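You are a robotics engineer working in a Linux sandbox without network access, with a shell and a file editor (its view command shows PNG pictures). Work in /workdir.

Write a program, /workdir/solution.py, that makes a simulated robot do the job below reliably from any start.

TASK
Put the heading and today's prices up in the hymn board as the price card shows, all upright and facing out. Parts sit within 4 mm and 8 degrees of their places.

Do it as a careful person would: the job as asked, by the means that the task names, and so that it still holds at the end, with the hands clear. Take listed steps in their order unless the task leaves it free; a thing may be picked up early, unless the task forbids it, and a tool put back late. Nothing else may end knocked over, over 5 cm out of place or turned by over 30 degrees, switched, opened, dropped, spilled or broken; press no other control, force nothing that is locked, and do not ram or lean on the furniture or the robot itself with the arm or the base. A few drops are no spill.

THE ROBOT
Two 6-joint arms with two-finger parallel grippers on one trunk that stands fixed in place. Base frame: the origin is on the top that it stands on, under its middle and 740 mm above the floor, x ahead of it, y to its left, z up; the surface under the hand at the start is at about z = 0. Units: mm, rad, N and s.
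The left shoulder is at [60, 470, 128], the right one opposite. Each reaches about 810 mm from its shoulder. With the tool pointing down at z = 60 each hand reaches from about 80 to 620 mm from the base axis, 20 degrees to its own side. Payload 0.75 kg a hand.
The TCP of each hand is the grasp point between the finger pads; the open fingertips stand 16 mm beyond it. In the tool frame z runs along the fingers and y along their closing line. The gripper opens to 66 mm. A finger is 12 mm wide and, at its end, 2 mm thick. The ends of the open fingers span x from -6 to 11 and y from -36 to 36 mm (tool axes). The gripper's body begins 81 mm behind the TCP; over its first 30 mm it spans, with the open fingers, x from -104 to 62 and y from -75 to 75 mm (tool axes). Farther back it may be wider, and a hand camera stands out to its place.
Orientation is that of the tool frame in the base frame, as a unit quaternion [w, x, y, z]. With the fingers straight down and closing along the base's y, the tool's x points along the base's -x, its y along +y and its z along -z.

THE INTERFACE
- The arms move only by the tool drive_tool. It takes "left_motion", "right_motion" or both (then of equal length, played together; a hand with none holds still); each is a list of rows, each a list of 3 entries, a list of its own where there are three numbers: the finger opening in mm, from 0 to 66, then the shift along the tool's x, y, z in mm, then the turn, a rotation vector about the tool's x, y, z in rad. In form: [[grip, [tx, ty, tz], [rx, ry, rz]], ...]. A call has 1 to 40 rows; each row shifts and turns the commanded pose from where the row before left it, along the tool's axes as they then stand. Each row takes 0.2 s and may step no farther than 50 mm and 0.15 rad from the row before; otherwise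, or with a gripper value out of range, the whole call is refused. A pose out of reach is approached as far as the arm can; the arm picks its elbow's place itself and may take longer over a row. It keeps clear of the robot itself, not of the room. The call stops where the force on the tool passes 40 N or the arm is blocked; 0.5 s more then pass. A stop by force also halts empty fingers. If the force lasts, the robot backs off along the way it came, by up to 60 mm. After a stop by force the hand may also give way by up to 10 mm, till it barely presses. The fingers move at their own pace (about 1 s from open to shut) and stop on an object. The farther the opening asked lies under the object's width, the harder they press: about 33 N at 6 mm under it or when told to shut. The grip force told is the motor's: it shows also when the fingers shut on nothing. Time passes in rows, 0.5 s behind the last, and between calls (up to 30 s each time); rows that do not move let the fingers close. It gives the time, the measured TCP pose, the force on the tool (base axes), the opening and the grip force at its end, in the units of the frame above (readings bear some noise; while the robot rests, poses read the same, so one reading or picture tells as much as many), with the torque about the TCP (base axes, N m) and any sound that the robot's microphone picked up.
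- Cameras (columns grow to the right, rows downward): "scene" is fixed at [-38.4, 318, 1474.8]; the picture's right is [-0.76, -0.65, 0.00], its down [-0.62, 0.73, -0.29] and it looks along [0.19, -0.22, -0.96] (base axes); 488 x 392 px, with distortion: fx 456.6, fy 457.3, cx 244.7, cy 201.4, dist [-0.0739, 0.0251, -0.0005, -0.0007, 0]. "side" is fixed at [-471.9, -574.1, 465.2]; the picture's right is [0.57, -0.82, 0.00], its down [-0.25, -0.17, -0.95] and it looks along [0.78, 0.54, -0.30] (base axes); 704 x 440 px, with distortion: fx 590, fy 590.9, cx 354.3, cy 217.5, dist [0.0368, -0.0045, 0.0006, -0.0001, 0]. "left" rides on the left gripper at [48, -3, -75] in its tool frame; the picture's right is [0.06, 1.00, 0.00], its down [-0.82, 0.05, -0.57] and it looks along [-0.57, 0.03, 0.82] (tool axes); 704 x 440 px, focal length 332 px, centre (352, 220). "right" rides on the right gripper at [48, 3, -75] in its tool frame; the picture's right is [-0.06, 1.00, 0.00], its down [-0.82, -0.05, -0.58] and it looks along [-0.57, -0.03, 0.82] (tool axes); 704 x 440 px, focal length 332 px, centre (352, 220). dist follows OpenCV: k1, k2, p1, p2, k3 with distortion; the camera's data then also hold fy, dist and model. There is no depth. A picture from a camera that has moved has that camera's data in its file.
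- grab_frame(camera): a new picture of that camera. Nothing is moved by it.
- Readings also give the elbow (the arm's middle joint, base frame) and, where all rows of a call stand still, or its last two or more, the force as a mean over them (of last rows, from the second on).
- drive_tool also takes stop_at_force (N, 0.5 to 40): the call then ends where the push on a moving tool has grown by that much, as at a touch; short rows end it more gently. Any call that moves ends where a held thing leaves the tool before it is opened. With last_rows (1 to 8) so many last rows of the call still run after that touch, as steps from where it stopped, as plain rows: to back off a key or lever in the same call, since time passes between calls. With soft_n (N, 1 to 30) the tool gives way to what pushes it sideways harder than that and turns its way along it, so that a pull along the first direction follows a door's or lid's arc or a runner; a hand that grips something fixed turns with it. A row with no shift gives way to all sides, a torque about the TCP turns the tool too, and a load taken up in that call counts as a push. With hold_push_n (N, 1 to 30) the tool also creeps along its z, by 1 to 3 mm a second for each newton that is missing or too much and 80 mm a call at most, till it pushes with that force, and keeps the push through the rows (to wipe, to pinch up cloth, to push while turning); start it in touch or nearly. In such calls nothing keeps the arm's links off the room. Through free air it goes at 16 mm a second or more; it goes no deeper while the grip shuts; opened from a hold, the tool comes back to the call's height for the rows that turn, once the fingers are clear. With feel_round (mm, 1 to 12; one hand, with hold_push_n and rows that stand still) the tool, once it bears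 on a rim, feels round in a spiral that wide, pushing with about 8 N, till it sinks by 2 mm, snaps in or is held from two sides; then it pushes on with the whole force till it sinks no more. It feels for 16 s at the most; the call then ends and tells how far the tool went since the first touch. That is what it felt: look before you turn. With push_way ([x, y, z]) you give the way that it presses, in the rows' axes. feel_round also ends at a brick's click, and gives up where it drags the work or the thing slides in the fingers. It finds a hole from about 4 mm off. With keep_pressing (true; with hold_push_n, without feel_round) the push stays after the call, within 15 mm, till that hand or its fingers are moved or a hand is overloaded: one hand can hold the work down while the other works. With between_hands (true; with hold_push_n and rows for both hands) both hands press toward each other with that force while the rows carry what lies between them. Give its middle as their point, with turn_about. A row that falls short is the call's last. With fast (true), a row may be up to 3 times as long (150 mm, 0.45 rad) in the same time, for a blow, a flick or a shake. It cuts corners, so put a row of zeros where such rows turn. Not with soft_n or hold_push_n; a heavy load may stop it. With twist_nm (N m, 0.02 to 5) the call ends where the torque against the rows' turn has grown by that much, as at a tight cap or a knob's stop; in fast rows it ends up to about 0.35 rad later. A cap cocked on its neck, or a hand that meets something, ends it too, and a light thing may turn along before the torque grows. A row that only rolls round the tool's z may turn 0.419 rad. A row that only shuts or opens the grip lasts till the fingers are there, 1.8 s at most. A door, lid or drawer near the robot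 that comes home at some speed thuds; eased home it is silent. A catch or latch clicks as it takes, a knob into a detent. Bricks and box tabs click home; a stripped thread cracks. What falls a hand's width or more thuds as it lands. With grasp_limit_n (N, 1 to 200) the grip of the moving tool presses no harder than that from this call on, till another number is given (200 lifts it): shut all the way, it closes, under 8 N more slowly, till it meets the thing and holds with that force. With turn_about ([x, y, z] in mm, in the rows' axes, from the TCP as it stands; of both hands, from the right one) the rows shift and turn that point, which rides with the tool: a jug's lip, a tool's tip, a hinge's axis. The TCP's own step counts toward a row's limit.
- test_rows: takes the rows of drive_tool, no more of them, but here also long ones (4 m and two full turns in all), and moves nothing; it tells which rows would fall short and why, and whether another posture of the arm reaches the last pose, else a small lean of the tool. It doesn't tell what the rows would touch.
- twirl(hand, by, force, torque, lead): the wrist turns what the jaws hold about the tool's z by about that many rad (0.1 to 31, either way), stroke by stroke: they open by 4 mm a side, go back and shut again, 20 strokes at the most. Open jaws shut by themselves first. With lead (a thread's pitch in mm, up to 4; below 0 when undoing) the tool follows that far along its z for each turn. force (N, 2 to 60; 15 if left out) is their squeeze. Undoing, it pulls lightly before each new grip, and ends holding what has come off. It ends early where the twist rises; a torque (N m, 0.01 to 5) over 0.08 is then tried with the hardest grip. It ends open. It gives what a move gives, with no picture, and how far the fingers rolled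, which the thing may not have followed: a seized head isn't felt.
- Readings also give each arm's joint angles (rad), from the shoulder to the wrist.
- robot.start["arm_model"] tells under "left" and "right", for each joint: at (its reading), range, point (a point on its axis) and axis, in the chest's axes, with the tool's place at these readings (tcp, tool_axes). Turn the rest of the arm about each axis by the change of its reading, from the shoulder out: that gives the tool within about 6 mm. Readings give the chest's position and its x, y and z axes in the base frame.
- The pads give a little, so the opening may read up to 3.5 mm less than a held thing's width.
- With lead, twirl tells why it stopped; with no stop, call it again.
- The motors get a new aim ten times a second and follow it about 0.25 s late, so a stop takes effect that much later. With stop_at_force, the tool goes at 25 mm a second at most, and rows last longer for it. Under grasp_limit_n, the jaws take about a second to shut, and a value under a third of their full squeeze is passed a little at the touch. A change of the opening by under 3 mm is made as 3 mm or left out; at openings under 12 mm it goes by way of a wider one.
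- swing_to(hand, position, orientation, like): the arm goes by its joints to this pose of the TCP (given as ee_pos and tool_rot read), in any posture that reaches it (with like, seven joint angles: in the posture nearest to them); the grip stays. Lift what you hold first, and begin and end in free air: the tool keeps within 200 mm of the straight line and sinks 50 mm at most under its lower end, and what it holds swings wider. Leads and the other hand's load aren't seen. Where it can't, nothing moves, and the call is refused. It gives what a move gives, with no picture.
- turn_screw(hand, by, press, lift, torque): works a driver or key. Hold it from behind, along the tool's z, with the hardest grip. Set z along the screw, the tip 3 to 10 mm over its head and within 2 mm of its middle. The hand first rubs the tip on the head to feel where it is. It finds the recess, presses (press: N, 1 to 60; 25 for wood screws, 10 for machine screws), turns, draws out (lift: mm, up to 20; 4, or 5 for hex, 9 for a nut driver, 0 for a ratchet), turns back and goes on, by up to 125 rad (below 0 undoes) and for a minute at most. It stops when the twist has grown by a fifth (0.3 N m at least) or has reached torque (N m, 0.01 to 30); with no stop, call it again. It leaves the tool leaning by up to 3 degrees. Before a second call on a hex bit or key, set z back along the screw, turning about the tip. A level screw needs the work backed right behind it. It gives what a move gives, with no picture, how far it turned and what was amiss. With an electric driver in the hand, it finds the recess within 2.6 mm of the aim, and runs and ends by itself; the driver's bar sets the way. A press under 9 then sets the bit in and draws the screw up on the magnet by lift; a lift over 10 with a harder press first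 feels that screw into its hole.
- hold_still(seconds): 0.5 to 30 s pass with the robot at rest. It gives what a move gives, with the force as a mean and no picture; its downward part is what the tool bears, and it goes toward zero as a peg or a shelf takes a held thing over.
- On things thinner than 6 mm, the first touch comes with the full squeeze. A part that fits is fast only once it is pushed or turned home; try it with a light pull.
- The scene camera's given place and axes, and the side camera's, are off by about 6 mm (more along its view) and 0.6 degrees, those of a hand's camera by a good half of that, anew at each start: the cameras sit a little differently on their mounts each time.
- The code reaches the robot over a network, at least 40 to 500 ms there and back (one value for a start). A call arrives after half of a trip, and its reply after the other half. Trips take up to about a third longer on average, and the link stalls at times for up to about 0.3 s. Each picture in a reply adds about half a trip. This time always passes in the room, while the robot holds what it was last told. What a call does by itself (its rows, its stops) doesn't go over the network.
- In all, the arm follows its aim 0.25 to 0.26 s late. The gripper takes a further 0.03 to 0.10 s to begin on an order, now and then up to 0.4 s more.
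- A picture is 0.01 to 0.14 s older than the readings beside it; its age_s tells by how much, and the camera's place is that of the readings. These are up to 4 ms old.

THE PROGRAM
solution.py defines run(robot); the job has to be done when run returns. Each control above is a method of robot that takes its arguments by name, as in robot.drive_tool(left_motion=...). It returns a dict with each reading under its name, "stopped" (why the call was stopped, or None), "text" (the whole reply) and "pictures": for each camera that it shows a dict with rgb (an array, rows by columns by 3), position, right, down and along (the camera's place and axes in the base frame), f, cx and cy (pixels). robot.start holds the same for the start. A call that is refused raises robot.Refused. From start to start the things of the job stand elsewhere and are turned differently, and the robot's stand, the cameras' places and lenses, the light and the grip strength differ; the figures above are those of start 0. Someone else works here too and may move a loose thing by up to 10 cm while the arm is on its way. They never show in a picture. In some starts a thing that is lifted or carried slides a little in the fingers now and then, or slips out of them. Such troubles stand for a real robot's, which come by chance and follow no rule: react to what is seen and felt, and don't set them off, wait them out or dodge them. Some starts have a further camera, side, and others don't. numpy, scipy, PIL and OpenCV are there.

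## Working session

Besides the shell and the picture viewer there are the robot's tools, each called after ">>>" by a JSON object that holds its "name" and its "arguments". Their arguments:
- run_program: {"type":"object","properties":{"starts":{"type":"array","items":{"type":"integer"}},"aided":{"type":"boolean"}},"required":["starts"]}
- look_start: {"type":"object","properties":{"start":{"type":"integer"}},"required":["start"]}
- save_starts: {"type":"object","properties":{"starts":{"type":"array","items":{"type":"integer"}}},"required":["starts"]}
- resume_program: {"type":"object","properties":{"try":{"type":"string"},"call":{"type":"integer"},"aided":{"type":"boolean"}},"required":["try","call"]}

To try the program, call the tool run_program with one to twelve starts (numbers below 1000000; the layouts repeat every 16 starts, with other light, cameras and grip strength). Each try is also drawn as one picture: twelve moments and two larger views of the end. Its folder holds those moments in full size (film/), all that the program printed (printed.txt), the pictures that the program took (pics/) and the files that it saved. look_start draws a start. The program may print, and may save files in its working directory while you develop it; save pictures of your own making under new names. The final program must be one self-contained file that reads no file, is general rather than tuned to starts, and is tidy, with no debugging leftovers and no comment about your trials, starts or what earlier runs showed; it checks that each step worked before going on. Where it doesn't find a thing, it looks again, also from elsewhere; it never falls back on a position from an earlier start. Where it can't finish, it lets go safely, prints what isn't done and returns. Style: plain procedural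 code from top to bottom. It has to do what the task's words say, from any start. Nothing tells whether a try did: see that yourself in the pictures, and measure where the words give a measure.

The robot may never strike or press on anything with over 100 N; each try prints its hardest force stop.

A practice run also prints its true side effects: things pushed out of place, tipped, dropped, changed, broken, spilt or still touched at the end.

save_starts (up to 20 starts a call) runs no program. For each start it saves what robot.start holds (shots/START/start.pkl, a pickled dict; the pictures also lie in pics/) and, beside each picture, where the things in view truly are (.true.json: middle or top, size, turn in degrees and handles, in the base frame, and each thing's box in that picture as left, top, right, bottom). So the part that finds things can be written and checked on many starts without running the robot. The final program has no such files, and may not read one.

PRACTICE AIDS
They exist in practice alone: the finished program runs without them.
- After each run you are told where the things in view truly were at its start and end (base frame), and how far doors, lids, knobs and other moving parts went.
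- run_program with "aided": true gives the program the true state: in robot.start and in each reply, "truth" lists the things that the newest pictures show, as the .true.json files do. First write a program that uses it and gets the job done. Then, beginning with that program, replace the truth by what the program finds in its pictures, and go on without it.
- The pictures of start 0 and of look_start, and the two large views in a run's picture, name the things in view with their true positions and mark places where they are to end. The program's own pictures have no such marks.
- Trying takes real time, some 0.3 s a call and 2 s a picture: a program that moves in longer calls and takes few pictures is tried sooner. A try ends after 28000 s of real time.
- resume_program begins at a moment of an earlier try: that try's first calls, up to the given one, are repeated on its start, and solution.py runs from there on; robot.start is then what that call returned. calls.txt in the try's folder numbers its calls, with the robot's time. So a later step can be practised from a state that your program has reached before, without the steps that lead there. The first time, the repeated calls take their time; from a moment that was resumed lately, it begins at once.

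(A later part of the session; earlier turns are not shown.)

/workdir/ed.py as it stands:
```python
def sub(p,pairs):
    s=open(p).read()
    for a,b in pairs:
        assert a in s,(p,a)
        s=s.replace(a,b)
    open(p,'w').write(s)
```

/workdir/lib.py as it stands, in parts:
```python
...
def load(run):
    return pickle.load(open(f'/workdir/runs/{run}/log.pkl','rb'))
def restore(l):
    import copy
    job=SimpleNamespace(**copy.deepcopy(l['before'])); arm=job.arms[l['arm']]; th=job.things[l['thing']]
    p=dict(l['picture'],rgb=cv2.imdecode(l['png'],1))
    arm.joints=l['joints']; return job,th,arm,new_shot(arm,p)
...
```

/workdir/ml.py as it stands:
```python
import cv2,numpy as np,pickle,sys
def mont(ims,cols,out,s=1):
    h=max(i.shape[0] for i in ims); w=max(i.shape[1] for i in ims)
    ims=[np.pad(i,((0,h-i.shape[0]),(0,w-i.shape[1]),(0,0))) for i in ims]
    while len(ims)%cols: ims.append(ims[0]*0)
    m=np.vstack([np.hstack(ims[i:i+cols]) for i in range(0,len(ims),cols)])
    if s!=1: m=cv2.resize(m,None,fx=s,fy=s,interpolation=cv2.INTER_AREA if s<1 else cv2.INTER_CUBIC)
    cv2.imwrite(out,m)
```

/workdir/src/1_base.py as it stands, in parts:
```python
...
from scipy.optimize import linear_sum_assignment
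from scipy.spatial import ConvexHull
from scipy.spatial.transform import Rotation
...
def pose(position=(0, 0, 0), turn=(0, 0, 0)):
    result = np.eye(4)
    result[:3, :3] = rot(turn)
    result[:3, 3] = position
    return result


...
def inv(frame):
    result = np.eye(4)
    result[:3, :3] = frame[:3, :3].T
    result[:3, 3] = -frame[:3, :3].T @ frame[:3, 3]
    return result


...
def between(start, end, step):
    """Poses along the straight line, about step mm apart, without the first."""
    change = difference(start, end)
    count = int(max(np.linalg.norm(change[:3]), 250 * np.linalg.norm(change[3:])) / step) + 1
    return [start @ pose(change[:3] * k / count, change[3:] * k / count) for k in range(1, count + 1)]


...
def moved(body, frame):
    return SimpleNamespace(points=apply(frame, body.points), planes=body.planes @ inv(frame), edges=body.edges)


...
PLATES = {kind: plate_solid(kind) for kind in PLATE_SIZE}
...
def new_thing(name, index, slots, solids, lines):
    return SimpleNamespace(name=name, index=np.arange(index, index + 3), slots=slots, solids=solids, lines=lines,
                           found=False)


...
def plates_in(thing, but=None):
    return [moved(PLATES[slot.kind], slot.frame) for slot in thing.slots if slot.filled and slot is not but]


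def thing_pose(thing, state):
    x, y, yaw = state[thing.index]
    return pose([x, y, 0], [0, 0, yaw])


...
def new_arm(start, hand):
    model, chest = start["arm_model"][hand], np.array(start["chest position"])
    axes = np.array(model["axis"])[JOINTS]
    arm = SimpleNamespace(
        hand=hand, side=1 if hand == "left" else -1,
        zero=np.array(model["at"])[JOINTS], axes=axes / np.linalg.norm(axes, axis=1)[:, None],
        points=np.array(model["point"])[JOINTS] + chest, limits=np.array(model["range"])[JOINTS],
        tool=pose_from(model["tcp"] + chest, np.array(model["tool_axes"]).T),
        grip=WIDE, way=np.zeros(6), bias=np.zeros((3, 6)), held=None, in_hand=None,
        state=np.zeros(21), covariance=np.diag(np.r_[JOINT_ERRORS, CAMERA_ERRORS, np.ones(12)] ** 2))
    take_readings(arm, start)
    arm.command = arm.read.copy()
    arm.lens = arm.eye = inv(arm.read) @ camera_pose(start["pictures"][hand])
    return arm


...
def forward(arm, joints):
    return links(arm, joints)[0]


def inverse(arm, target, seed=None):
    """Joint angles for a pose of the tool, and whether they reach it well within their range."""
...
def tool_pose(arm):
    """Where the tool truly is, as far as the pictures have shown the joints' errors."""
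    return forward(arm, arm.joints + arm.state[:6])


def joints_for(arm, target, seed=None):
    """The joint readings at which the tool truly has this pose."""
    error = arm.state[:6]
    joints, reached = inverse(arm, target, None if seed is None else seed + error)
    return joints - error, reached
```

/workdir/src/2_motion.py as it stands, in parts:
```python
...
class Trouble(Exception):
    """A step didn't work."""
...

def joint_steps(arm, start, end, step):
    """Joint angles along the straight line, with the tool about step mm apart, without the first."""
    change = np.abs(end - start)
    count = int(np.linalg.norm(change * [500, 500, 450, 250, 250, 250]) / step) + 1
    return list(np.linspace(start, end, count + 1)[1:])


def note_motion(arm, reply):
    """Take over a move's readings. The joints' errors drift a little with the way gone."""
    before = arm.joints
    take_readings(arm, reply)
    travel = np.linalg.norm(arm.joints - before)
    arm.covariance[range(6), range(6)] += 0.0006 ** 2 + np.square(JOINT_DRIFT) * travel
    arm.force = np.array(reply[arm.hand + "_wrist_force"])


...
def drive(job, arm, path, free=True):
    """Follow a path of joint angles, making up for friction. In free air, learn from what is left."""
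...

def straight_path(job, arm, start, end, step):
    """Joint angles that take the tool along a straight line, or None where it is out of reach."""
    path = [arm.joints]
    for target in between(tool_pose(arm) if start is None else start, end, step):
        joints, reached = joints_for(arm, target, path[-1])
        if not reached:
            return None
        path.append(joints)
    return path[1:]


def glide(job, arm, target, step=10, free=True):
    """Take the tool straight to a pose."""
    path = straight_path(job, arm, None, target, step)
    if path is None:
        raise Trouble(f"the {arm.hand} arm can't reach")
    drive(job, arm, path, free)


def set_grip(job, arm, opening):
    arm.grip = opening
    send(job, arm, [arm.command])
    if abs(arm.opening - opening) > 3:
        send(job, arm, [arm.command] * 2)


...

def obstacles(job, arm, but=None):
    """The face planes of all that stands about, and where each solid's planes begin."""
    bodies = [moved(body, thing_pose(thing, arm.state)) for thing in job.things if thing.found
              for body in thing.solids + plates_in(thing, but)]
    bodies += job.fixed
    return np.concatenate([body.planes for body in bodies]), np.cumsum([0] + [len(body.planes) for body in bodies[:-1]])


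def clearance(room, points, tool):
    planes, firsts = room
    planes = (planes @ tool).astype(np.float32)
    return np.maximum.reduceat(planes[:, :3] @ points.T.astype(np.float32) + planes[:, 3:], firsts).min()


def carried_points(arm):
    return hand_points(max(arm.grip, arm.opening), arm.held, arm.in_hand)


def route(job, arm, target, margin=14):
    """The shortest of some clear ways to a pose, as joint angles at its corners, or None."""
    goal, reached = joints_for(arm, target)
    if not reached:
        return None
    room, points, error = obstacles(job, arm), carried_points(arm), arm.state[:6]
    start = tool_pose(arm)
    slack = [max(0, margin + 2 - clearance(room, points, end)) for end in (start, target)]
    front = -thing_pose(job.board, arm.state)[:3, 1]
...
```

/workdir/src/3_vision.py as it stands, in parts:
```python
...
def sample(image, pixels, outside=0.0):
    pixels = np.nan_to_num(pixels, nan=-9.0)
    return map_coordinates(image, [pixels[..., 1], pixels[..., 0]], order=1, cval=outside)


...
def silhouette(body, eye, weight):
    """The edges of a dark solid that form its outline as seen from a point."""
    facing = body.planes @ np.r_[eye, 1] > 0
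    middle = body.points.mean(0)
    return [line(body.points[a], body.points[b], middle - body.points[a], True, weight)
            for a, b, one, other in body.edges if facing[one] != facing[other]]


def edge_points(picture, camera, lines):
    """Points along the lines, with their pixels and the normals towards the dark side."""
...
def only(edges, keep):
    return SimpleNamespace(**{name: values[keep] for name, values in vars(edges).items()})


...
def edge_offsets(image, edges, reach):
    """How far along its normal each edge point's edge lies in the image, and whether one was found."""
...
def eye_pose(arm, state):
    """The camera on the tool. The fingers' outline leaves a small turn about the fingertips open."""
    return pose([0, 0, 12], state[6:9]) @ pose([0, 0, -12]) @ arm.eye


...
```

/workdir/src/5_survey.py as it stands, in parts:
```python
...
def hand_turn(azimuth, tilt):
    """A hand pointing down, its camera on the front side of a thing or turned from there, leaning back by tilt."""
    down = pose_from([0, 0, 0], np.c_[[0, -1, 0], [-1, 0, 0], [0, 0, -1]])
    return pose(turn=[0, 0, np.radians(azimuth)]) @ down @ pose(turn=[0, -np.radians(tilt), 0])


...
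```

View /workdir/runs/009_start1/film.png

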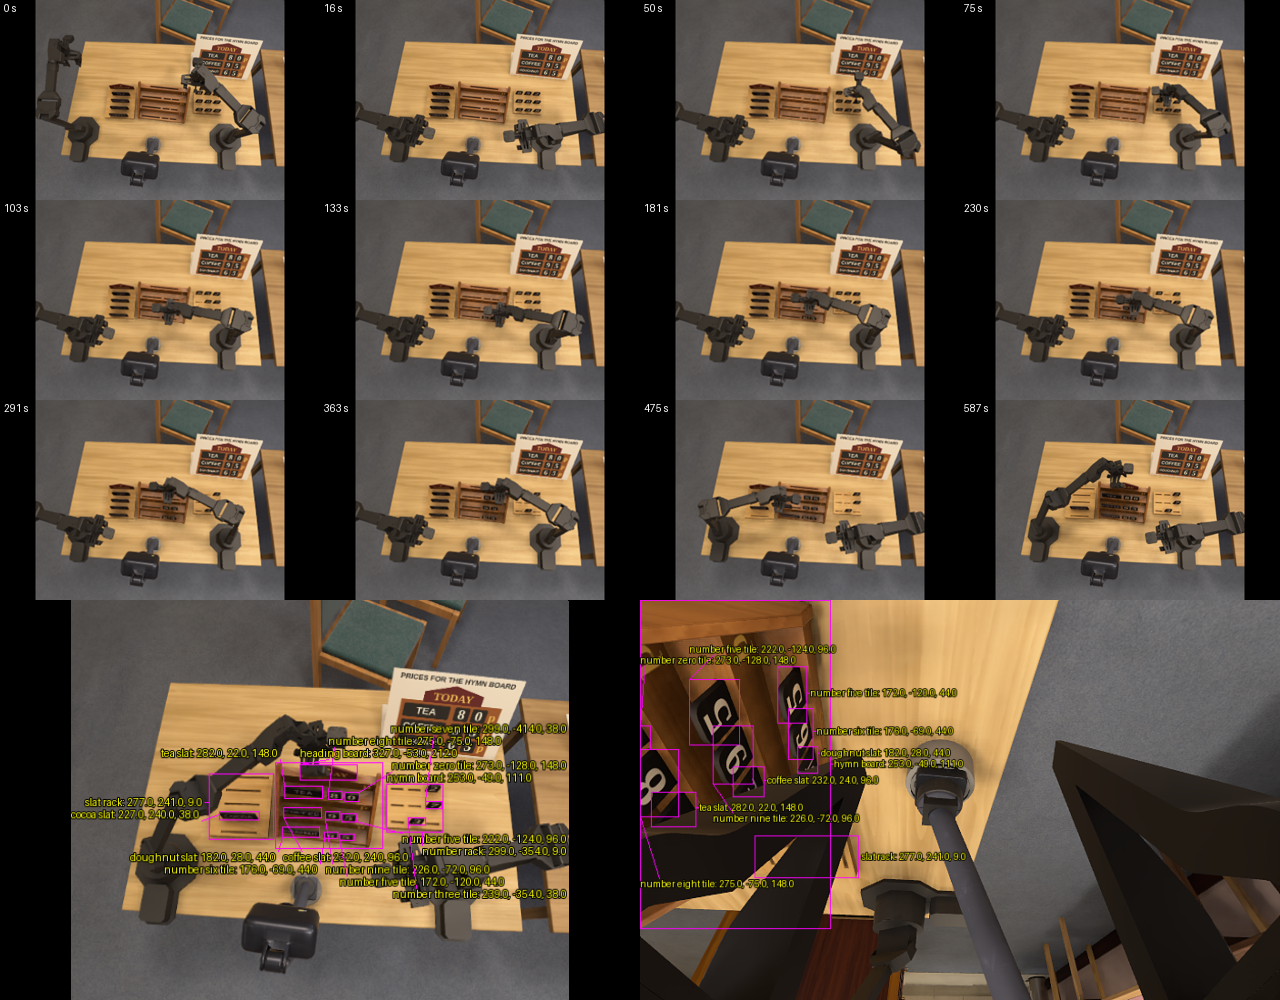

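```bash
cd /workdir && for r in 009_start2 009_start3; do echo $r; grep "held#\|!!\|NOTE down\|False\|route" runs/$r/dev.txt | cut -c1-170; done; grep -B6 Traceback runs/009_start2/dev.txt | cut -c1-200
```

```text
009_start2
    route False 1.2s
    route False 0.9s
    route False 1.0s
  held#11 True share 0.91 n 26 [-0.1  0.1 -0. ] [-0.2 -0.1  0.1] HELD number six tile true-est [-0.4  1.2  0. ] yaw 0 tilt 0
  held#12 True share 0.94 n 29 [ 0. -0.  0.] [-0.1 -0.   0. ] HELD number six tile true-est [-0.5 -0.2  0.2] yaw 1 tilt 0
   NOTE down [-1.9 -0.8 -8.6] [-1.9 -0.8 -8.1] F [ 3.9 -1.2 10.2]
  held#19 True share 0.92 n 27 [-0.2  0.1 -0.1] [-0.2 -0.3  0. ] HELD number five tile true-est [ 1.6  1.5 -0.2] yaw 1 tilt 1
  held#20 True share 0.98 n 32 [-0. -0.  0.] [-0.  0.  0.] HELD number five tile true-est [1.1 0.6 0.9] yaw 0 tilt 0
   NOTE down [ -0.3  -0.7 -13.4] [ -0.3  -0.7 -13.4] F [ 7.6 -2.3  2.4]
  held#27 True share 0.93 n 27 [-0.1  0.1 -0. ] [-0.2 -0.1  0.1] HELD number nine tile true-est [ 1.1  1.5 -0.3] yaw 0 tilt 0
  held#28 True share 0.94 n 28 [ 0.1 -0.  -0.1] [-0.1 -0.1  0. ] HELD number nine tile true-est [1.8 0.3 0.9] yaw 0 tilt 0
   NOTE down [ -0.8  -0.7 -14.3] [ -0.8  -0.9 -14.1] F [-2.8  1.   9.1]
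  held#35 True share 1.00 n 34 [-0.   0.1  0.1] [-0.1 -0.4  0. ] HELD number five tile true-est [0.2 1.3 0.4] yaw -0 tilt 1
  held#36 True share 0.99 n 33 [ 0.1 -0.  -0.1] [-0.  -0.1  0. ] HELD number five tile true-est [ 1.4 -0.3  0.9] yaw 0 tilt 1
   NOTE down [ -1.   -0.6 -13.9] [ -1.   -0.6 -13.7] F [-1.1  1.7  7. ]
  held#43 True share 0.98 n 36 [-0.6  0.1 -0.2] [-0.1 -0.8 -0. ] HELD number eight tile true-est [1.  0.6 0.5] yaw 0 tilt 0
  held#44 True share 0.96 n 33 [ 0.1  0.  -0.1] [-0.1 -0.2 -0.1] HELD number eight tile true-est [ 1.5  0.4 -0.1] yaw 0 tilt 1
   NOTE down [ -0.7  -0.4 -10.1] [-0.7 -0.6 -9.8] F [-0.3 -0.1  6.8]
  held#51 True share 0.93 n 28 [0.1 0.1 0.8] [-0.1 -0.4  0. ] HELD number zero tile true-est [-0.5  1.1  0.6] yaw 0 tilt 0
  held#52 True share 0.98 n 31 [ 0.2  0.  -0.1] [-0.1 -0.1  0. ] HELD number zero tile true-est [0.2 0.6 0.5] yaw -0 tilt 0
   NOTE down [ 0.2 -0.4 -9.8] [ 0.3 -0.4 -9.3] F [ 3.4 -1.3  7.3]
    route False 0.9s
009_start3
  held#11 True share 1.00 n 34 [-0.2 -0.   0.9] [0.1 0.4 0. ] HELD number six tile true-est [ 0.4 -0.1  1.6] yaw 0 tilt 0
  held#12 True share 1.00 n 34 [-0.  0. -0.] [-0.1  0.   0. ] HELD number six tile true-est [ 0.6 -0.1  1.9] yaw 0 tilt 1
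   NOTE down [-0.7  1.4 -8.3] [-0.7  1.3 -8.1] F [ 2.2 -2.3  4.7]
  held#19 True share 0.92 n 27 [-0.   0.   0.6] [-0.   0.2  0. ] HELD number five tile true-est [ 0.9 -1.   0.3] yaw 0 tilt 0
  held#20 True share 1.00 n 34 [-0.1  0.   0.1] [-0.   0.1  0. ] HELD number five tile true-est [ 1.1 -0.5  0.9] yaw 0 tilt 0
   NOTE down [ -0.2   0.6 -14.6] [ -0.2   0.8 -14.7] F [ 0.8 -0.5  2.1]
  held#27 True share 0.73 n 29 [-0.1  0.   0.6] [-0.   0.2  0. ] HELD number nine tile true-est [ 0.9 -0.4 -0.1] yaw 0 tilt 0
  held#28 True share 0.87 n 32 [ 0.1  0.  -0.2] [-0.1  0.   0. ] HELD number nine tile true-est [ 1.  -1.   1.7] yaw 0 tilt 0
   NOTE down [ -0.6   1.  -10.8] [ -0.6   1.1 -10.4] F [ 3.4 -0.9  1. ]
  held#35 True share 0.89 n 33 [-0.   0.1  0.8] [-0.1  0.1  0. ] HELD number five tile true-est [ 1.3 -1.1  1.1] yaw 0 tilt 0
  held#36 True share 1.00 n 34 [-0.1 -0.1  0.1] [0.  0.1 0. ] HELD number five tile true-est [ 1.6 -0.1  1.8] yaw 0 tilt 0
   NOTE down [ -0.5   0.8 -10.8] [ -0.5   0.8 -10.6] F [ 2.3 -0.1  1.7]
  held#43 True share 0.99 n 36 [-0.2  0.1 -0.2] [-0.1 -0.4  0. ] HELD number eight tile true-est [ 0.7 -0.6  0.2] yaw 0 tilt 0
  held#44 True share 1.00 n 37 [ 0.1 -0.  -0. ] [-0.  -0.1 -0. ] HELD number eight tile true-est [ 1.4 -0.3  0.7] yaw -0 tilt 0
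   NOTE down [-1.   1.1 -8.6] [-1.   0.8 -8.2] F [-10.2   8.2   3.8]
  held#51 True share 0.81 n 26 [-0.1  0.1  0.3] [-0. -0.  0.] HELD number zero tile true-est [0.4 0.6 0.3] yaw 0 tilt 0
  held#52 True share 0.98 n 32 [-0.1  0.   0. ] [-0.   0.1  0. ] HELD number zero tile true-est [1.4 0.  1. ] yaw -0 tilt 1
   NOTE down [-4.   1.7 -1.5] [-4.   1.3 -0.5] F [-8.2  6.5  8.3]
   NOTE down [-3.4  1.  -1.4] [-3.4  0.6 -0.5] F [-8.2  6.   7.4]
   NOTE down [-1.3  0.2 -2.1] [-1.3 -0.  -1.4] F [-7.8  6.5  8.4]
   NOTE down [-1.5  5.  -0.6] [-1.5  4.7  0.3] F [-2.2  1.9  3.1]
   NOTE down [ -0.6   0.1 -10.7] [ -0.6   0.  -10.2] F [-0.7  1.8  2.8]
    route False 0.8s
    drive right 2 miss mm [-0.6 -0.6  2.5] mrad [  0.5 -10.8   9.4   0.1  -7.4   0.1] way [-1  1 -1 -1  1 -1] F [-5.2 -7.9 -1. ] op 4.8 call 184
  track#55 right hymn board 0 True share 0.94 n 170 sur 0.4 at [ 77.7  25.2 170.3] jump [-0.2 -0.2 -0.1] [-0.  0.  0.]
    HELD number zero tile true-est [-0.6  0.2 -2.2] yaw -0 tilt 0
    drive right 4 miss mm [ 1.2 -1.9 -0.6] mrad [-3.3 -7.9 15.2 -1.3 -9.2 -2.5] way [ 1  1 -1 -1  1 -1] F [ -5.2 -11.   -4.4] op 27.8 call 187
  track#56 right hymn board 0 True share 0.97 n 808 sur 0.6 at [ 77.8  27.5 204.8] jump [0.3 0.3 0.1] [ 0. -0. -0.]
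    route False 0.9s
Traceback (most recent call last):
```

```bash
cd /workdir && cat > t_x.py <<'EOF'
from lib import *
for run in ['009_start1','009_start2','009_start3']:
    L=load(run); job,th,arm,shot=restore(L[-1]); arm.state=L[-1]['state']
    target = pose([15, arm.side * 235, 290]) @ hand_turn(90 + arm.side * 80, 12)
    room,points=obstacles(job,arm),carried_points(arm)
    print(run,arm.joints,joints_for(arm,target),clearance(room,points,tool_pose(arm)),clearance(room,points,target))
    for up in (0,10,20,30,60,100): print(up, '%.1f'%clearance(room,points,pose([0,0,up])@tool_pose(arm)), joints_for(arm,pose([0,0,up])@tool_pose(arm),arm.joints))
    for m in (25,20,14,10): print(m,route(job,arm,target,m) is not None)
EOF
python t_x.py
```

```text
009_start1 [ 1.01  0.64  0.52  0.29  1.54 -0.55] (array([ 1.76, -0.52,  1.86, -0.02,  1.58,  0.03]), True) 29.015385 100.8589
0 29.0 (array([ 1.01,  0.64,  0.52,  0.29,  1.54, -0.55]), True)
10 29.0 (array([ 1.01,  0.7 ,  0.38,  0.29,  1.62, -0.53]), True)
20 29.0 (array([ 1.01,  0.9 , -0.06,  0.29,  1.84, -0.45]), False)
30 29.4 (array([ 1.01,  0.58,  0.56,  0.28,  1.55, -0.55]), False)
60 57.1 (array([ 1.01,  0.56,  0.52,  0.27,  1.61, -0.53]), False)
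100 94.0 (array([ 1.01,  0.51,  0.52,  0.26,  1.65, -0.52]), False)
25 False
20 False
14 False
10 False
009_start2 [ 1.1   0.52  0.9  -0.03  1.73 -0.42] (array([ 1.76, -0.51,  1.86, -0.02,  1.58,  0.07]), True) 10.697479 100.8589
0 10.7 (array([ 1.1 ,  0.52,  0.9 , -0.03,  1.73, -0.42]), True)
10 20.7 (array([ 1.1 ,  0.53,  0.85, -0.03,  1.77, -0.42]), True)
20 28.4 (array([ 1.1 ,  0.54,  0.79, -0.03,  1.81, -0.42]), True)
30 38.4 (array([ 1.1 ,  0.56,  0.73, -0.03,  1.86, -0.42]), True)
60 53.0 (array([ 1.1 ,  0.65,  0.46, -0.03,  2.04, -0.42]), True)
100 59.5 (array([ 1.1 ,  0.77,  0.1 , -0.04,  2.27, -0.43]), False)
25 False
20 False
14 False
10 False
009_start3 [ 0.95  0.78  0.4   0.08  1.88 -0.58] (array([ 1.76, -0.52,  1.86,  0.03,  1.6 ,  0.08]), True) 15.145508 100.8589
0 15.1 (array([ 0.95,  0.78,  0.4 ,  0.08,  1.88, -0.58]), True)
10 25.1 (array([ 0.95,  0.93,  0.08,  0.09,  2.06, -0.57]), False)
20 33.1 (array([ 0.95,  0.69,  0.54,  0.08,  1.84, -0.58]), False)
30 43.1 (array([ 0.95,  0.74,  0.4 ,  0.08,  1.93, -0.58]), False)
60 53.4 (array([ 0.95,  0.7 ,  0.4 ,  0.08,  1.97, -0.57]), False)
100 63.9 (array([ 0.95,  0.65,  0.4 ,  0.08,  2.02, -0.57]), False)
25 False
20 False
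14 False
10 False
```

```bash
cd /workdir && awk '/held#52/,0' runs/009_start3/dev.txt | head -64 | cut -c1-190; grep PLATE runs/009_start3/dev.txt
```

```text
  held#52 True share 0.98 n 32 [-0.1  0.   0. ] [-0.   0.1  0. ] HELD number zero tile true-est [1.4 0.  1. ] yaw -0 tilt 1
  track#53 right hymn board 0 True share 1.00 n 427 sur 1.3 at [125.5   7.9 239.7] jump [ 0.1  0.3 -1.5] [-0.3 -0.  -0.2]
    HELD number zero tile true-est [ 1.3 -0.1  2.5] yaw -0 tilt 1
    drive right 5 miss mm [0.1 1.8 0.8] mrad [  0.6  15.  -28.7   3.7  18.8   1.6] way [-1  1  1  1 -1 -1] F [-1.7 -1.6  0.2] op 4.8 call 198
  track#54 right hymn board 0 True share 0.95 n 317 sur 0.8 at [ 78.5  24.9 200.2] jump [-0.   0.1 -0.1] [ 0.1 -0.  -0. ]
    HELD number zero tile true-est [0.7 0.6 2.7] yaw -0 tilt 8
    drive right 1 miss mm [0.8 2.2 2.5] mrad [ -0.2  18.3 -39.8   4.3  25.5   4.2] way [-1 -1  1  1 -1 -1] F [ 8.7 10.3  4. ] op 4.8 call 200
    drive right 1 miss mm [0.7 1.8 3. ] mrad [  0.4   8.8 -24.5   1.7  13.   -6.2] way [-1 -1  1 -1 -1 -1] F [ 7.6 10.2  3.3] op 4.8 call 201
    drive right 1 miss mm [0.8 1.  3.9] mrad [  0.5   1.6 -15.2  -1.6   6.3   3.1] way [-1 -1  1 -1 -1  1] F [ 7.8 10.   2.5] op 4.8 call 202
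    drive right 1 miss mm [0.8 1.  4.2] mrad [  0.5   1.8 -16.5  -1.6   7.4   3.3] way [-1 -1  1  1 -1 -1] F [ 8.5 10.9  2.9] op 4.8 call 203
    drive right 1 miss mm [0.8 0.9 4.3] mrad [  0.3  -0.  -13.5  -1.3   4.8  -3. ] way [-1 -1  1  1 -1 -1] F [6.8 8.8 2.8] op 4.8 call 204
    drive right 1 miss mm [-0.9  0.1  4.5] mrad [  0.1  -1.2 -12.4   3.5  11.9   0.5] way [-1 -1  1  1 -1  1] F [-1.3 -1.2 -2. ] op 4.8 call 205
    drive right 1 miss mm [-0.   0.5  3.6] mrad [  0.9   3.  -17.1  -1.   12.6   5.4] way [-1  1  1 -1 -1  1] F [-5.3 -6.6 -2.8] op 4.8 call 206
    drive right 6 miss mm [0.6 1.2 5. ] mrad [  0.3   1.4 -18.2   0.4   9.3   2.6] way [-1 -1  1  1 -1 -1] F [3.9 6.1 1.1] op 4.8 call 207
   NOTE corner [-5.5  0.8  0.4] [-5.1  0.8  6.5] F [-6.   4.   1.1]
    drive right 5 miss mm [0.2 1.8 4.7] mrad [  1.5   3.  -19.9   0.6  10.   -2.3] way [-1 -1  1  1 -1 -1] F [ 7.1 10.4  3.7] op 4.8 call 208
   NOTE end [-0.2  0.6  0.1] [0.3 0.3 6.2] F [-10.2   7.3   3.7]
    drive right 19 miss mm [0.2 2.7 5.2] mrad [  1.4   8.4 -32.2   3.4  13.2  -5.3] way [ 1  1 -1 -1  1  1] F [ -7.6 -11.1  -4.8] op 4.8 call 209
   NOTE upright [-1.3  0.7 -2. ] [-1.3  0.4 -1.5] F [10.9 -7.9 -4.8]
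    drive right 7 miss mm [ 0.5  2.7 13.9] mrad [  2.2  -5.  -36.6   0.   13.2  -5.1] way [ 1 -1  1 -1 -1  1] F [6.3 8.4 8.3] op 4.8 call 210
   NOTE down [-4.   1.7 -1.5] [-4.   1.3 -0.5] F [-8.2  6.5  8.3]
    drive right 5 miss mm [0.5 2.1 6. ] mrad [  1.3  25.8 -69.1   1.5  35.3  -8.4] way [-1  1 -1  1  1  1] F [-7.4 -8.9 -4.5] op 4.8 call 211
    drive right 9 miss mm [0.4 1.9 4. ] mrad [  1.1   8.  -26.6   1.2  13.    0.9] way [-1 -1  1  1 -1 -1] F [ 7.9 10.5  4.1] op 4.8 call 212
  track#55 right hymn board 0 True share 0.95 n 333 sur 0.2 at [ 78.6  26.  203.5] jump [-0.   0.   0.1] [ 0.  0. -0.]
    HELD number zero tile true-est [0.8 0.3 2.5] yaw -0 tilt 8
    drive right 2 miss mm [0.5 1.5 4.1] mrad [  0.6   3.  -18.    1.1   7.2  -1.2] way [-1 -1  1  1 -1 -1] F [ 8.  10.8  2.5] op 4.8 call 214
    drive right 1 miss mm [0.6 1.4 4.2] mrad [  0.4   2.2 -16.9   0.9   6.8   0.8] way [-1 -1  1 -1 -1 -1] F [ 8.1 10.3  3.8] op 4.8 call 215
    drive right 1 miss mm [0.7 1.4 4.3] mrad [  0.1   2.9 -18.3   1.2   7.8  -2.2] way [-1 -1  1 -1 -1 -1] F [5.3 8.9 2.9] op 4.8 call 216
    drive right 1 miss mm [1.4 1.8 4.3] mrad [  0.6   2.7 -17.9  -1.7   3.6   0.7] way [-1 -1  1 -1 -1  1] F [7.9 9.4 3.1] op 4.8 call 217
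    drive right 1 miss mm [1.4 1.7 4.4] mrad [  0.5   2.3 -17.6  -1.7   3.7   0.6] way [-1 -1  1  1 -1  1] F [7.7 9.  2.5] op 4.8 call 218
    drive right 1 miss mm [1.4 1.6 4.5] mrad [  0.4   2.  -17.4  -1.7   3.8   0.5] way [-1 -1  1  1 -1  1] F [5.6 9.2 1.7] op 4.8 call 219
    drive right 1 miss mm [1.4 1.5 4.6] mrad [  0.3   1.7 -17.1  -1.6   4.    0.4] way [-1 -1  1  1 -1  1] F [2.8 4.5 0.8] op 4.8 call 220
    drive right 7 miss mm [1.7 1.4 4.5] mrad [ -0.1  -1.  -11.9  -2.1  -0.8   2.8] way [-1 -1  1  1 -1 -1] F [ 7.8 10.1  3.1] op 4.8 call 221
   NOTE corner [-5.8  3.4 -0.1] [-5.4  3.5  6.1] F [-9.9  8.   3.1]
    drive right 5 miss mm [0.8 0.8 4.3] mrad [ -2.2   1.5 -15.7   5.3   8.7  -1.7] way [-1 -1  1  1 -1 -1] F [ 1.4  2.3 -0.8] op 4.8 call 222
   NOTE end [ 0.8  2.  -0.3] [1.2 2.  5.8] F [-2.3  1.5 -0.8]
    drive right 19 miss mm [-0.8  2.4  5. ] mrad [  3.6  11.5 -37.7   0.9  21.7  -8.3] way [ 1  1 -1 -1  1  1] F [ -7.4 -10.9  -3.9] op 4.8 call 223
   NOTE upright [-0.7  0.9 -2. ] [-0.7  0.4 -1.9] F [10.7 -7.7 -3.9]
    drive right 7 miss mm [-1.   2.1 14. ] mrad [  1.9  -7.4 -32.8   5.5  16.5  -7. ] way [-1 -1  1 -1 -1  1] F [5.8 8.3 7.4] op 4.8 call 224
   NOTE down [-3.4  1.  -1.4] [-3.4  0.6 -0.5] F [-8.2  6.   7.4]
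    drive right 5 miss mm [0.9 3.  4.1] mrad [  1.7  24.7 -60.5   1.2  25.2  -8.4] way [-1  1 -1 -1  1  1] F [ -7.5 -10.2  -3.4] op 4.8 call 225
    drive right 9 miss mm [0.6 0.9 3.5] mrad [ -1.2   2.7 -15.3   3.7   6.6  -2.2] way [-1 -1  1 -1 -1 -1] F [7.1 9.7 3.1] op 4.8 call 226
  track#56 right hymn board 0 True share 0.96 n 332 sur 0.2 at [ 79.6  23.7 203.1] jump [-0.  -0.2  0. ] [ 0. -0.  0.]
    HELD number zero tile true-est [0.7 0.7 1.9] yaw -0 tilt 8
    drive right 2 miss mm [1.  1.6 1.6] mrad [ -0.8   4.6 -12.4   3.2   1.6  -1.1] way [-1 -1  1 -1 -1 -1] F [ 7.8 10.4  3.3] op 4.8 call 228
    drive right 1 miss mm [0.7 2.  2.1] mrad [  3.1   6.7 -18.6  -5.1   6.6  -0.2] way [ 1 -1  1 -1 -1 -1] F [ 8.1 10.   2.9] op 4.8 call 229
    drive right 1 miss mm [-0.1  2.5  2.4] mrad [  2.9   3.5 -13.2   0.3   1.6   0.5] way [-1 -1  1  1 -1 -1] F [ 7.1 10.6  3.1] op 4.8 call 230
    drive right 1 miss mm [0.7 1.8 2.4] mrad [  0.8   3.  -12.2   0.7   1.3  -0.2] way [-1 -1  1  1 -1 -1] F [ 7.3 10.2  2.5] op 4.8 call 231
    drive right 1 miss mm [0.7 1.7 2.6] mrad [  0.7   2.7 -12.4   0.7   1.8  -0.2] way [-1 -1  1  1 -1 -1] F [6.9 9.9 1.7] op 4.8 call 232
    drive right 1 miss mm [0.7 1.6 2.7] mrad [  0.5   2.3 -12.2   0.7   1.9  -0.3] way [-1 -1  1  1 -1 -1] F [7.6 8.2 2.3] op 4.8 call 233
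    drive right 1 miss mm [0.7 1.6 2.8] mrad [ 0.7  0.4 -9.   0.4 -1.3 -0.6] way [-1 -1  1  1 -1 -1] F [6.3 9.3 2.1] op 4.8 call 234
    drive right 6 miss mm [0.6 1.1 3.3] mrad [  0.1  -0.1 -10.    0.8   2.4  -1.6] way [-1 -1  1  1 -1 -1] F [ 7.6 10.6  2.5] op 4.8 call 235
   NOTE corner [-5.4 -0.3 -1.2] [-5.  -0.4  4.9] F [-10.4   7.9   2.5]
    drive right 4 miss mm [0.9 1.9 3.4] mrad [  0.5   4.3 -17.8   0.9   6.2  -3.9] way [-1 -1  1  1 -1 -1] F [ 7.8 10.3  1.9] op 4.8 call 236
   NOTE end [-0.3  0.1 -1.1] [ 0.2 -0.1  5. ] F [-10.1   8.    1.9]
    drive right 19 miss mm [1.1 1.5 4.4] mrad [  0.1   6.  -25.4  -0.2  10.9  -7.5] way [ 1  1 -1 -1  1  1] F [ -8.  -10.8  -4.4] op 4.8 call 237
   NOTE upright [ 0.2  0.4 -2.7] [ 0.2  0.  -2.4] F [10.6 -8.3 -4.4]
    drive right 7 miss mm [ 0.4  0.4 13.2] mrad [  1.  -10.8 -24.2  -2.9  12.6  -4.2] way [ 1 -1  1 -1 -1  1] F [6.3 8.  8.4] op 4.8 call 238
   NOTE down [-1.3  0.2 -2.1] [-1.3 -0.  -1.4] F [-7.8  6.5  8.4]
    drive right 5 miss mm [-0.1  2.1  4.9] mrad [  2.3   6.3 -28.2  -0.    9.2  -7. ] way [-1  1 -1  1  1  1] F [ -7.3 -11.5  -4.7] op 4.8 call 239
    drive right 8 miss mm [0.7 1.3 3.4] mrad [  0.9   2.6 -15.4  -1.5   4.6   5.1] way [-1 -1  1  1 -1 -1] F [ 9.2 11.   3.7] op 4.8 call 240
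  track#57 right hymn board 0 True share 0.96 n 327 sur 0.4 at [ 79.4  27.6 202.9] jump [ 0.  -0.1 -0.3] [-0. -0. -0.]
    HELD number zero tile true-est [1.1 0.6 2. ] yaw 0 tilt 8
    drive right 2 miss mm [0.7 1.4 3.9] mrad [  1.2   3.  -17.5  -1.9   6.5   8.1] way [-1 -1  1  1 -1 -1] F [ 7.8 10.8  4. ] op 4.8 call 242
== PLATE tile [-60.   0.] -> [ 25. -75.  12.] tilt 0 call 24
== PLATE tile [-60. -60.] -> [ 77. -75.  12.] tilt 0 call 58
== PLATE tile [ 60. -60.] -> [ 25. -25.  64.] tilt 5 call 88
== PLATE tile [ 0. 60.] -> [ 77. -25.  64.] tilt 0 call 118
== PLATE tile [-60.  60.] -> [ 25.  25. 116.] tilt 20 call 148
== PLATE tile [0. 0.] -> [ 77.  25. 116.] tilt 5 call 184
```

```bash
cd /workdir && cat >> lib.py <<'EOF'
def held_img(l,in_hand=None,x0=250,x1=450,s=1.4):
    job,th,arm,shot=restore(l)
    im=cv2.resize(np.uint8(255*(shot.picture['rgb'][:,:,::-1]/255)**.6),None,fx=s,fy=s)
    cam=inv(l['in_hand'] if in_hand is None else in_hand)@eye_pose(arm,arm.state)
    e=edge_points(shot.picture,cam,silhouette(PLATES[arm.held],cam[:3,3],1)); e=only(e,sample(shot.free,e.pixels)>.9); off,f=edge_offsets(shot.red,e,2)
    for x,o,ok in zip(e.pixels,off,f): cv2.circle(im,tuple(int(v) for v in((x+.5)*s-.5)*16),20,(0,255,0) if ok and abs(o)<1.5 else (0,0,255),-1,cv2.LINE_AA,4)
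    return im[:,int(x0*s):int(x1*s)].copy()
EOF
python -c "
from lib import *
L=load('009_start1')
mont([held_img(L[k]) for k in (27,28,43,44,69,70,78,79,86,87,94,95)],6,'v/m.png',1)"
```

```text
(no output)
```

View /workdir/v/m.png

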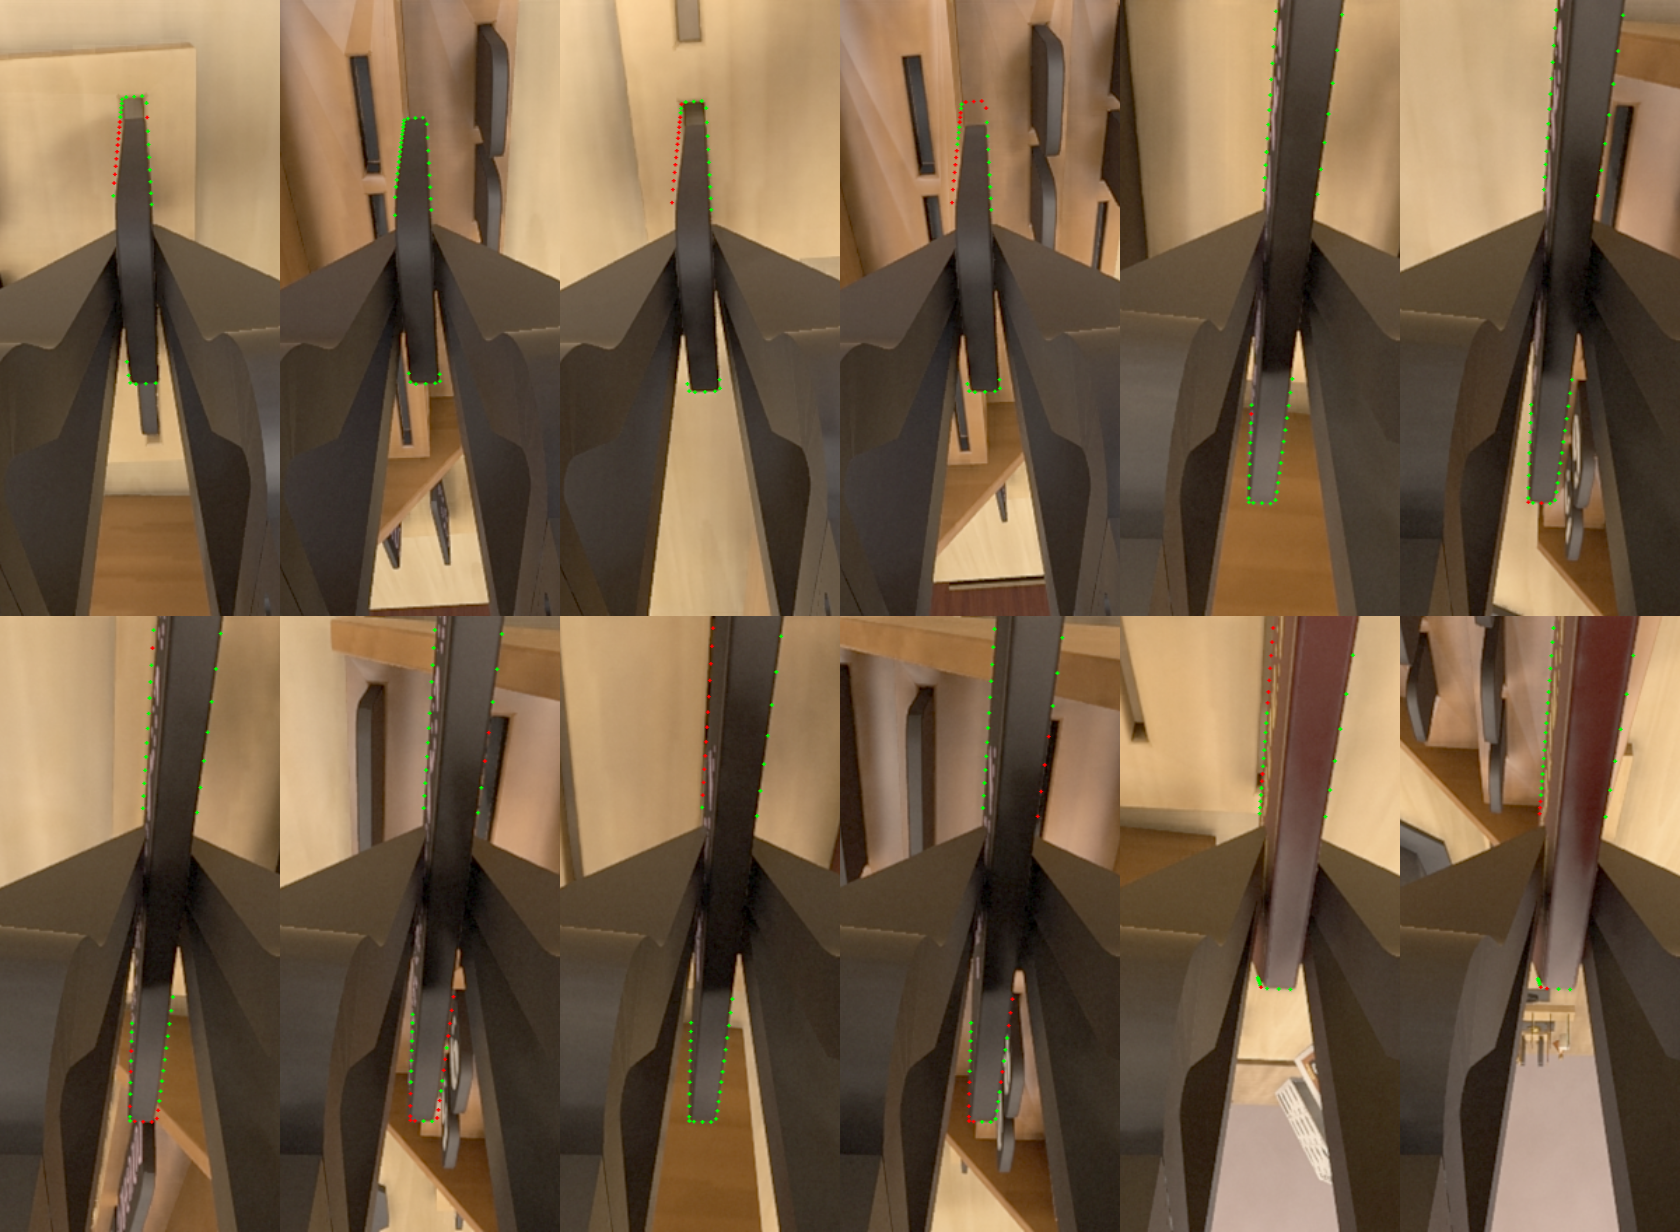

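```bash
cd /workdir && cp -r src src_v1 && python - <<'EOF'
from ed import sub
s=open('src/2_motion.py').read()
a=s.index('def joint_steps('); b=s.index('def note_motion(')
s=s[:a]+'''def joint_distance(change):
    """About how far a change of the joints moves the hand."""
    return np.linalg.norm(change * [500, 500, 450, 250, 250, 250], axis=-1)


'''+s[b:]
a=s.index('def straight_path('); b=s.index('def set_grip(')
s=s[:a]+'''def glide(job, arm, targets, step=10, free=True):
    """Take the tool along straight lines through these poses."""
    path, poses = [arm.joints], [tool_pose(arm)] + targets
    for start, end in zip(poses, poses[1:]):
        for target in between(start, end, step):
            joints, reached = joints_for(arm, target, path[-1])
            if not reached:
                raise Trouble(f"the {arm.hand} arm can't reach")
            path.append(joints)
    drive(job, arm, path[1:], free)


'''+s[b:]
a=s.index('def obstacles('); b=s.index('def clearance(')
s=s[:a]+'''def obstacles(job, arm, but=None):
    """The face planes of all that stands about, and where each solid's planes begin.

    What the arm's own camera hasn't seen yet counts as larger.
    """
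    planes = [body.planes for body in job.fixed]
    for thing in job.things:
        if thing.scene_place is not None:
            doubt = [0, 0, 0, 0 if thing.name in arm.seen else 10]
            planes += [moved(body, thing_pose(thing, arm.state)).planes - doubt
                       for body in thing.solids + plates_in(thing, but)]
    return np.concatenate(planes), np.cumsum([0] + [len(each) for each in planes[:-1]])


'''+s[b:]
a=s.index('def route(')
s=s[:a]+'''def waypoints(job, arm, joints):
    """Joint angles that lead away from a pose: upward, to the board's front and towards the shoulder."""
    tool = forward(arm, joints)
    front = -thing_pose(job.board, arm.state)[:3, 1]
    inward = (arm.points[0] - tool[:3, 3]) * [1, 1, 0]
    inward /= np.linalg.norm(inward)
    shifts = [aside + [0, 0, up] for up in (0, 15, 35, 60, 100, 150, 210)
              for aside in (0 * front, 50 * front, 110 * front, 70 * inward, 140 * inward)]
    found = [inverse(arm, pose(shift) @ tool, joints) for shift in shifts[1:]]
    raised = [joints - [0, angle, 0, 0, 0, 0] for angle in (0.1, 0.25, 0.5)]
    return [each for each, reached in found if reached] + raised + [np.r_[joints[0], -0.2, 1.1, 0, 1.7, joints[5]]]


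def route(job, arm, target, margin):
    """The shortest clear way to a pose over some waypoints, as joint angles at its corners, or None."""
    goal, reached = joints_for(arm, target)
    if not reached:
        return None
    room, points = obstacles(job, arm), carried_points(arm)
    ends = [(end[:3, 3], margin + 2 - clearance(room, points, end)) for end in (tool_pose(arm), target)]

    def spare_room(joints):
        tool = forward(arm, joints + arm.state[:6])
        slack = max(0, *(max(0, lack) * (1 - np.linalg.norm(tool[:3, 3] - end) / 150) for end, lack in ends))
        return clearance(room, points, tool) - margin + slack

    def is_clear(a, b):
        gone, length = 0, joint_distance(b - a)
        while gone < length:
            spare = spare_room(a + (b - a) * gone / length)
            if spare < 0:
                return False
            gone += max(10, 0.8 * spare)
        return True

    nodes = [each for end in (arm.joints, goal) for each in waypoints(job, arm, end) if spare_room(each) > 0]
    nodes = np.array([arm.joints, goal] + nodes)
    cost, checked = joint_distance(nodes[:, None] - nodes) + 25, set()
    for _ in range(400):
        before = dijkstra(cost, indices=1, return_predecessors=True)[1]
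        if before[0] < 0:
            break
        way = [0]
        while way[-1] != 1:
            way.append(before[way[-1]])
        for a, b in zip(way, way[1:]):
            if (a, b) not in checked and not is_clear(nodes[a], nodes[b]):
                cost[a, b] = cost[b, a] = np.inf
                break
            checked.add((a, b))
        else:
            return nodes[way]
    return None


def travel(job, arm, target, margin=14):
    """Go to a pose through free air. False where there is no clear way."""
    way = route(job, arm, target, margin)
    if way is None:
        return False
    drive(job, arm, [joints for a, b in zip(way, way[1:])
                     for joints in np.linspace(a, b, int(joint_distance(b - a) / 30) + 2)[1:]])
    return True
'''
open('src/2_motion.py','w').write(s)
sub('src/1_base.py',[("found=False)","scene_place=None)"),("held=None, in_hand=None,","held=None, in_hand=None, seen=set(),"),
("from scipy.spatial import ConvexHull","from scipy.sparse.csgraph import dijkstra\nfrom scipy.spatial import ConvexHull")])
EOF
cat > t_x.py <<'EOF'
from lib import *
for run in ['009_start1','009_start2','009_start3']:
    L=load(run); job,th,arm,shot=restore(L[-1]); arm.state=L[-1]['state']
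    for t in job.things: t.scene_place=1
    arm.seen={t.name for t in job.things}
    target = pose([15, arm.side * 235, 290]) @ hand_turn(90 + arm.side * 80, 12)
    for m in (25,14): 
        t=time.time(); w=route(job,arm,target,m); print(m,time.time()-t,w); 
        if w is not None: print([forward(arm,j)[:3,3].round() for j in w])
EOF
python t_x.py
```

```text
25 0.3995027542114258 [[ 1.01  0.64  0.52  0.29  1.54 -0.55]
 [ 1.01  0.54  0.52  0.29  1.54 -0.55]
 [ 0.97  0.12  0.99  0.3   1.59 -0.57]
 [ 1.76 -0.52  1.86 -0.02  1.58  0.03]]
[array([325., -55., 280.]), array([315., -40., 337.]), array([262.,  70., 380.]), array([ 19., 236., 292.])]
14 0.3852524757385254 [[ 1.01  0.64  0.52  0.29  1.54 -0.55]
 [ 0.97  0.12  0.99  0.3   1.59 -0.57]
 [ 1.76 -0.52  1.86 -0.02  1.58  0.03]]
[array([325., -55., 280.]), array([262.,  70., 380.]), array([ 19., 236., 292.])]
25 0.3768763542175293 [[ 1.1   0.52  0.9  -0.03  1.73 -0.42]
 [ 1.1   0.03  1.28 -0.03  1.84 -0.42]
 [ 1.76 -0.51  1.86 -0.02  1.58  0.07]]
[array([292., -31., 206.]), array([ 226., -155.,  306.]), array([  18., -235.,  290.])]
14 0.30423855781555176 [[ 1.1   0.52  0.9  -0.03  1.73 -0.42]
 [ 1.1   0.26  1.11 -0.03  1.78 -0.42]
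 [ 1.76 -0.51  1.86 -0.02  1.58  0.07]]
[array([292., -31., 206.]), array([259., -93., 266.]), array([  18., -235.,  290.])]
25 0.5221695899963379 [[ 0.95  0.78  0.4   0.08  1.88 -0.58]
 [ 0.94  0.27  0.73  0.09  2.06 -0.57]
 [ 1.76 -0.52  1.86  0.03  1.6   0.08]]
[array([365., -17., 212.]), array([ 286., -133.,  362.]), array([   9., -239.,  290.])]
14 0.42893266677856445 [[ 0.95  0.78  0.4   0.08  1.88 -0.58]
 [ 0.95  0.42  0.83  0.08  1.82 -0.59]
 [ 1.76 -0.52  1.86  0.03  1.6   0.08]]
[array([365., -17., 212.]), array([326., -75., 272.]), array([   9., -239.,  290.])]
```

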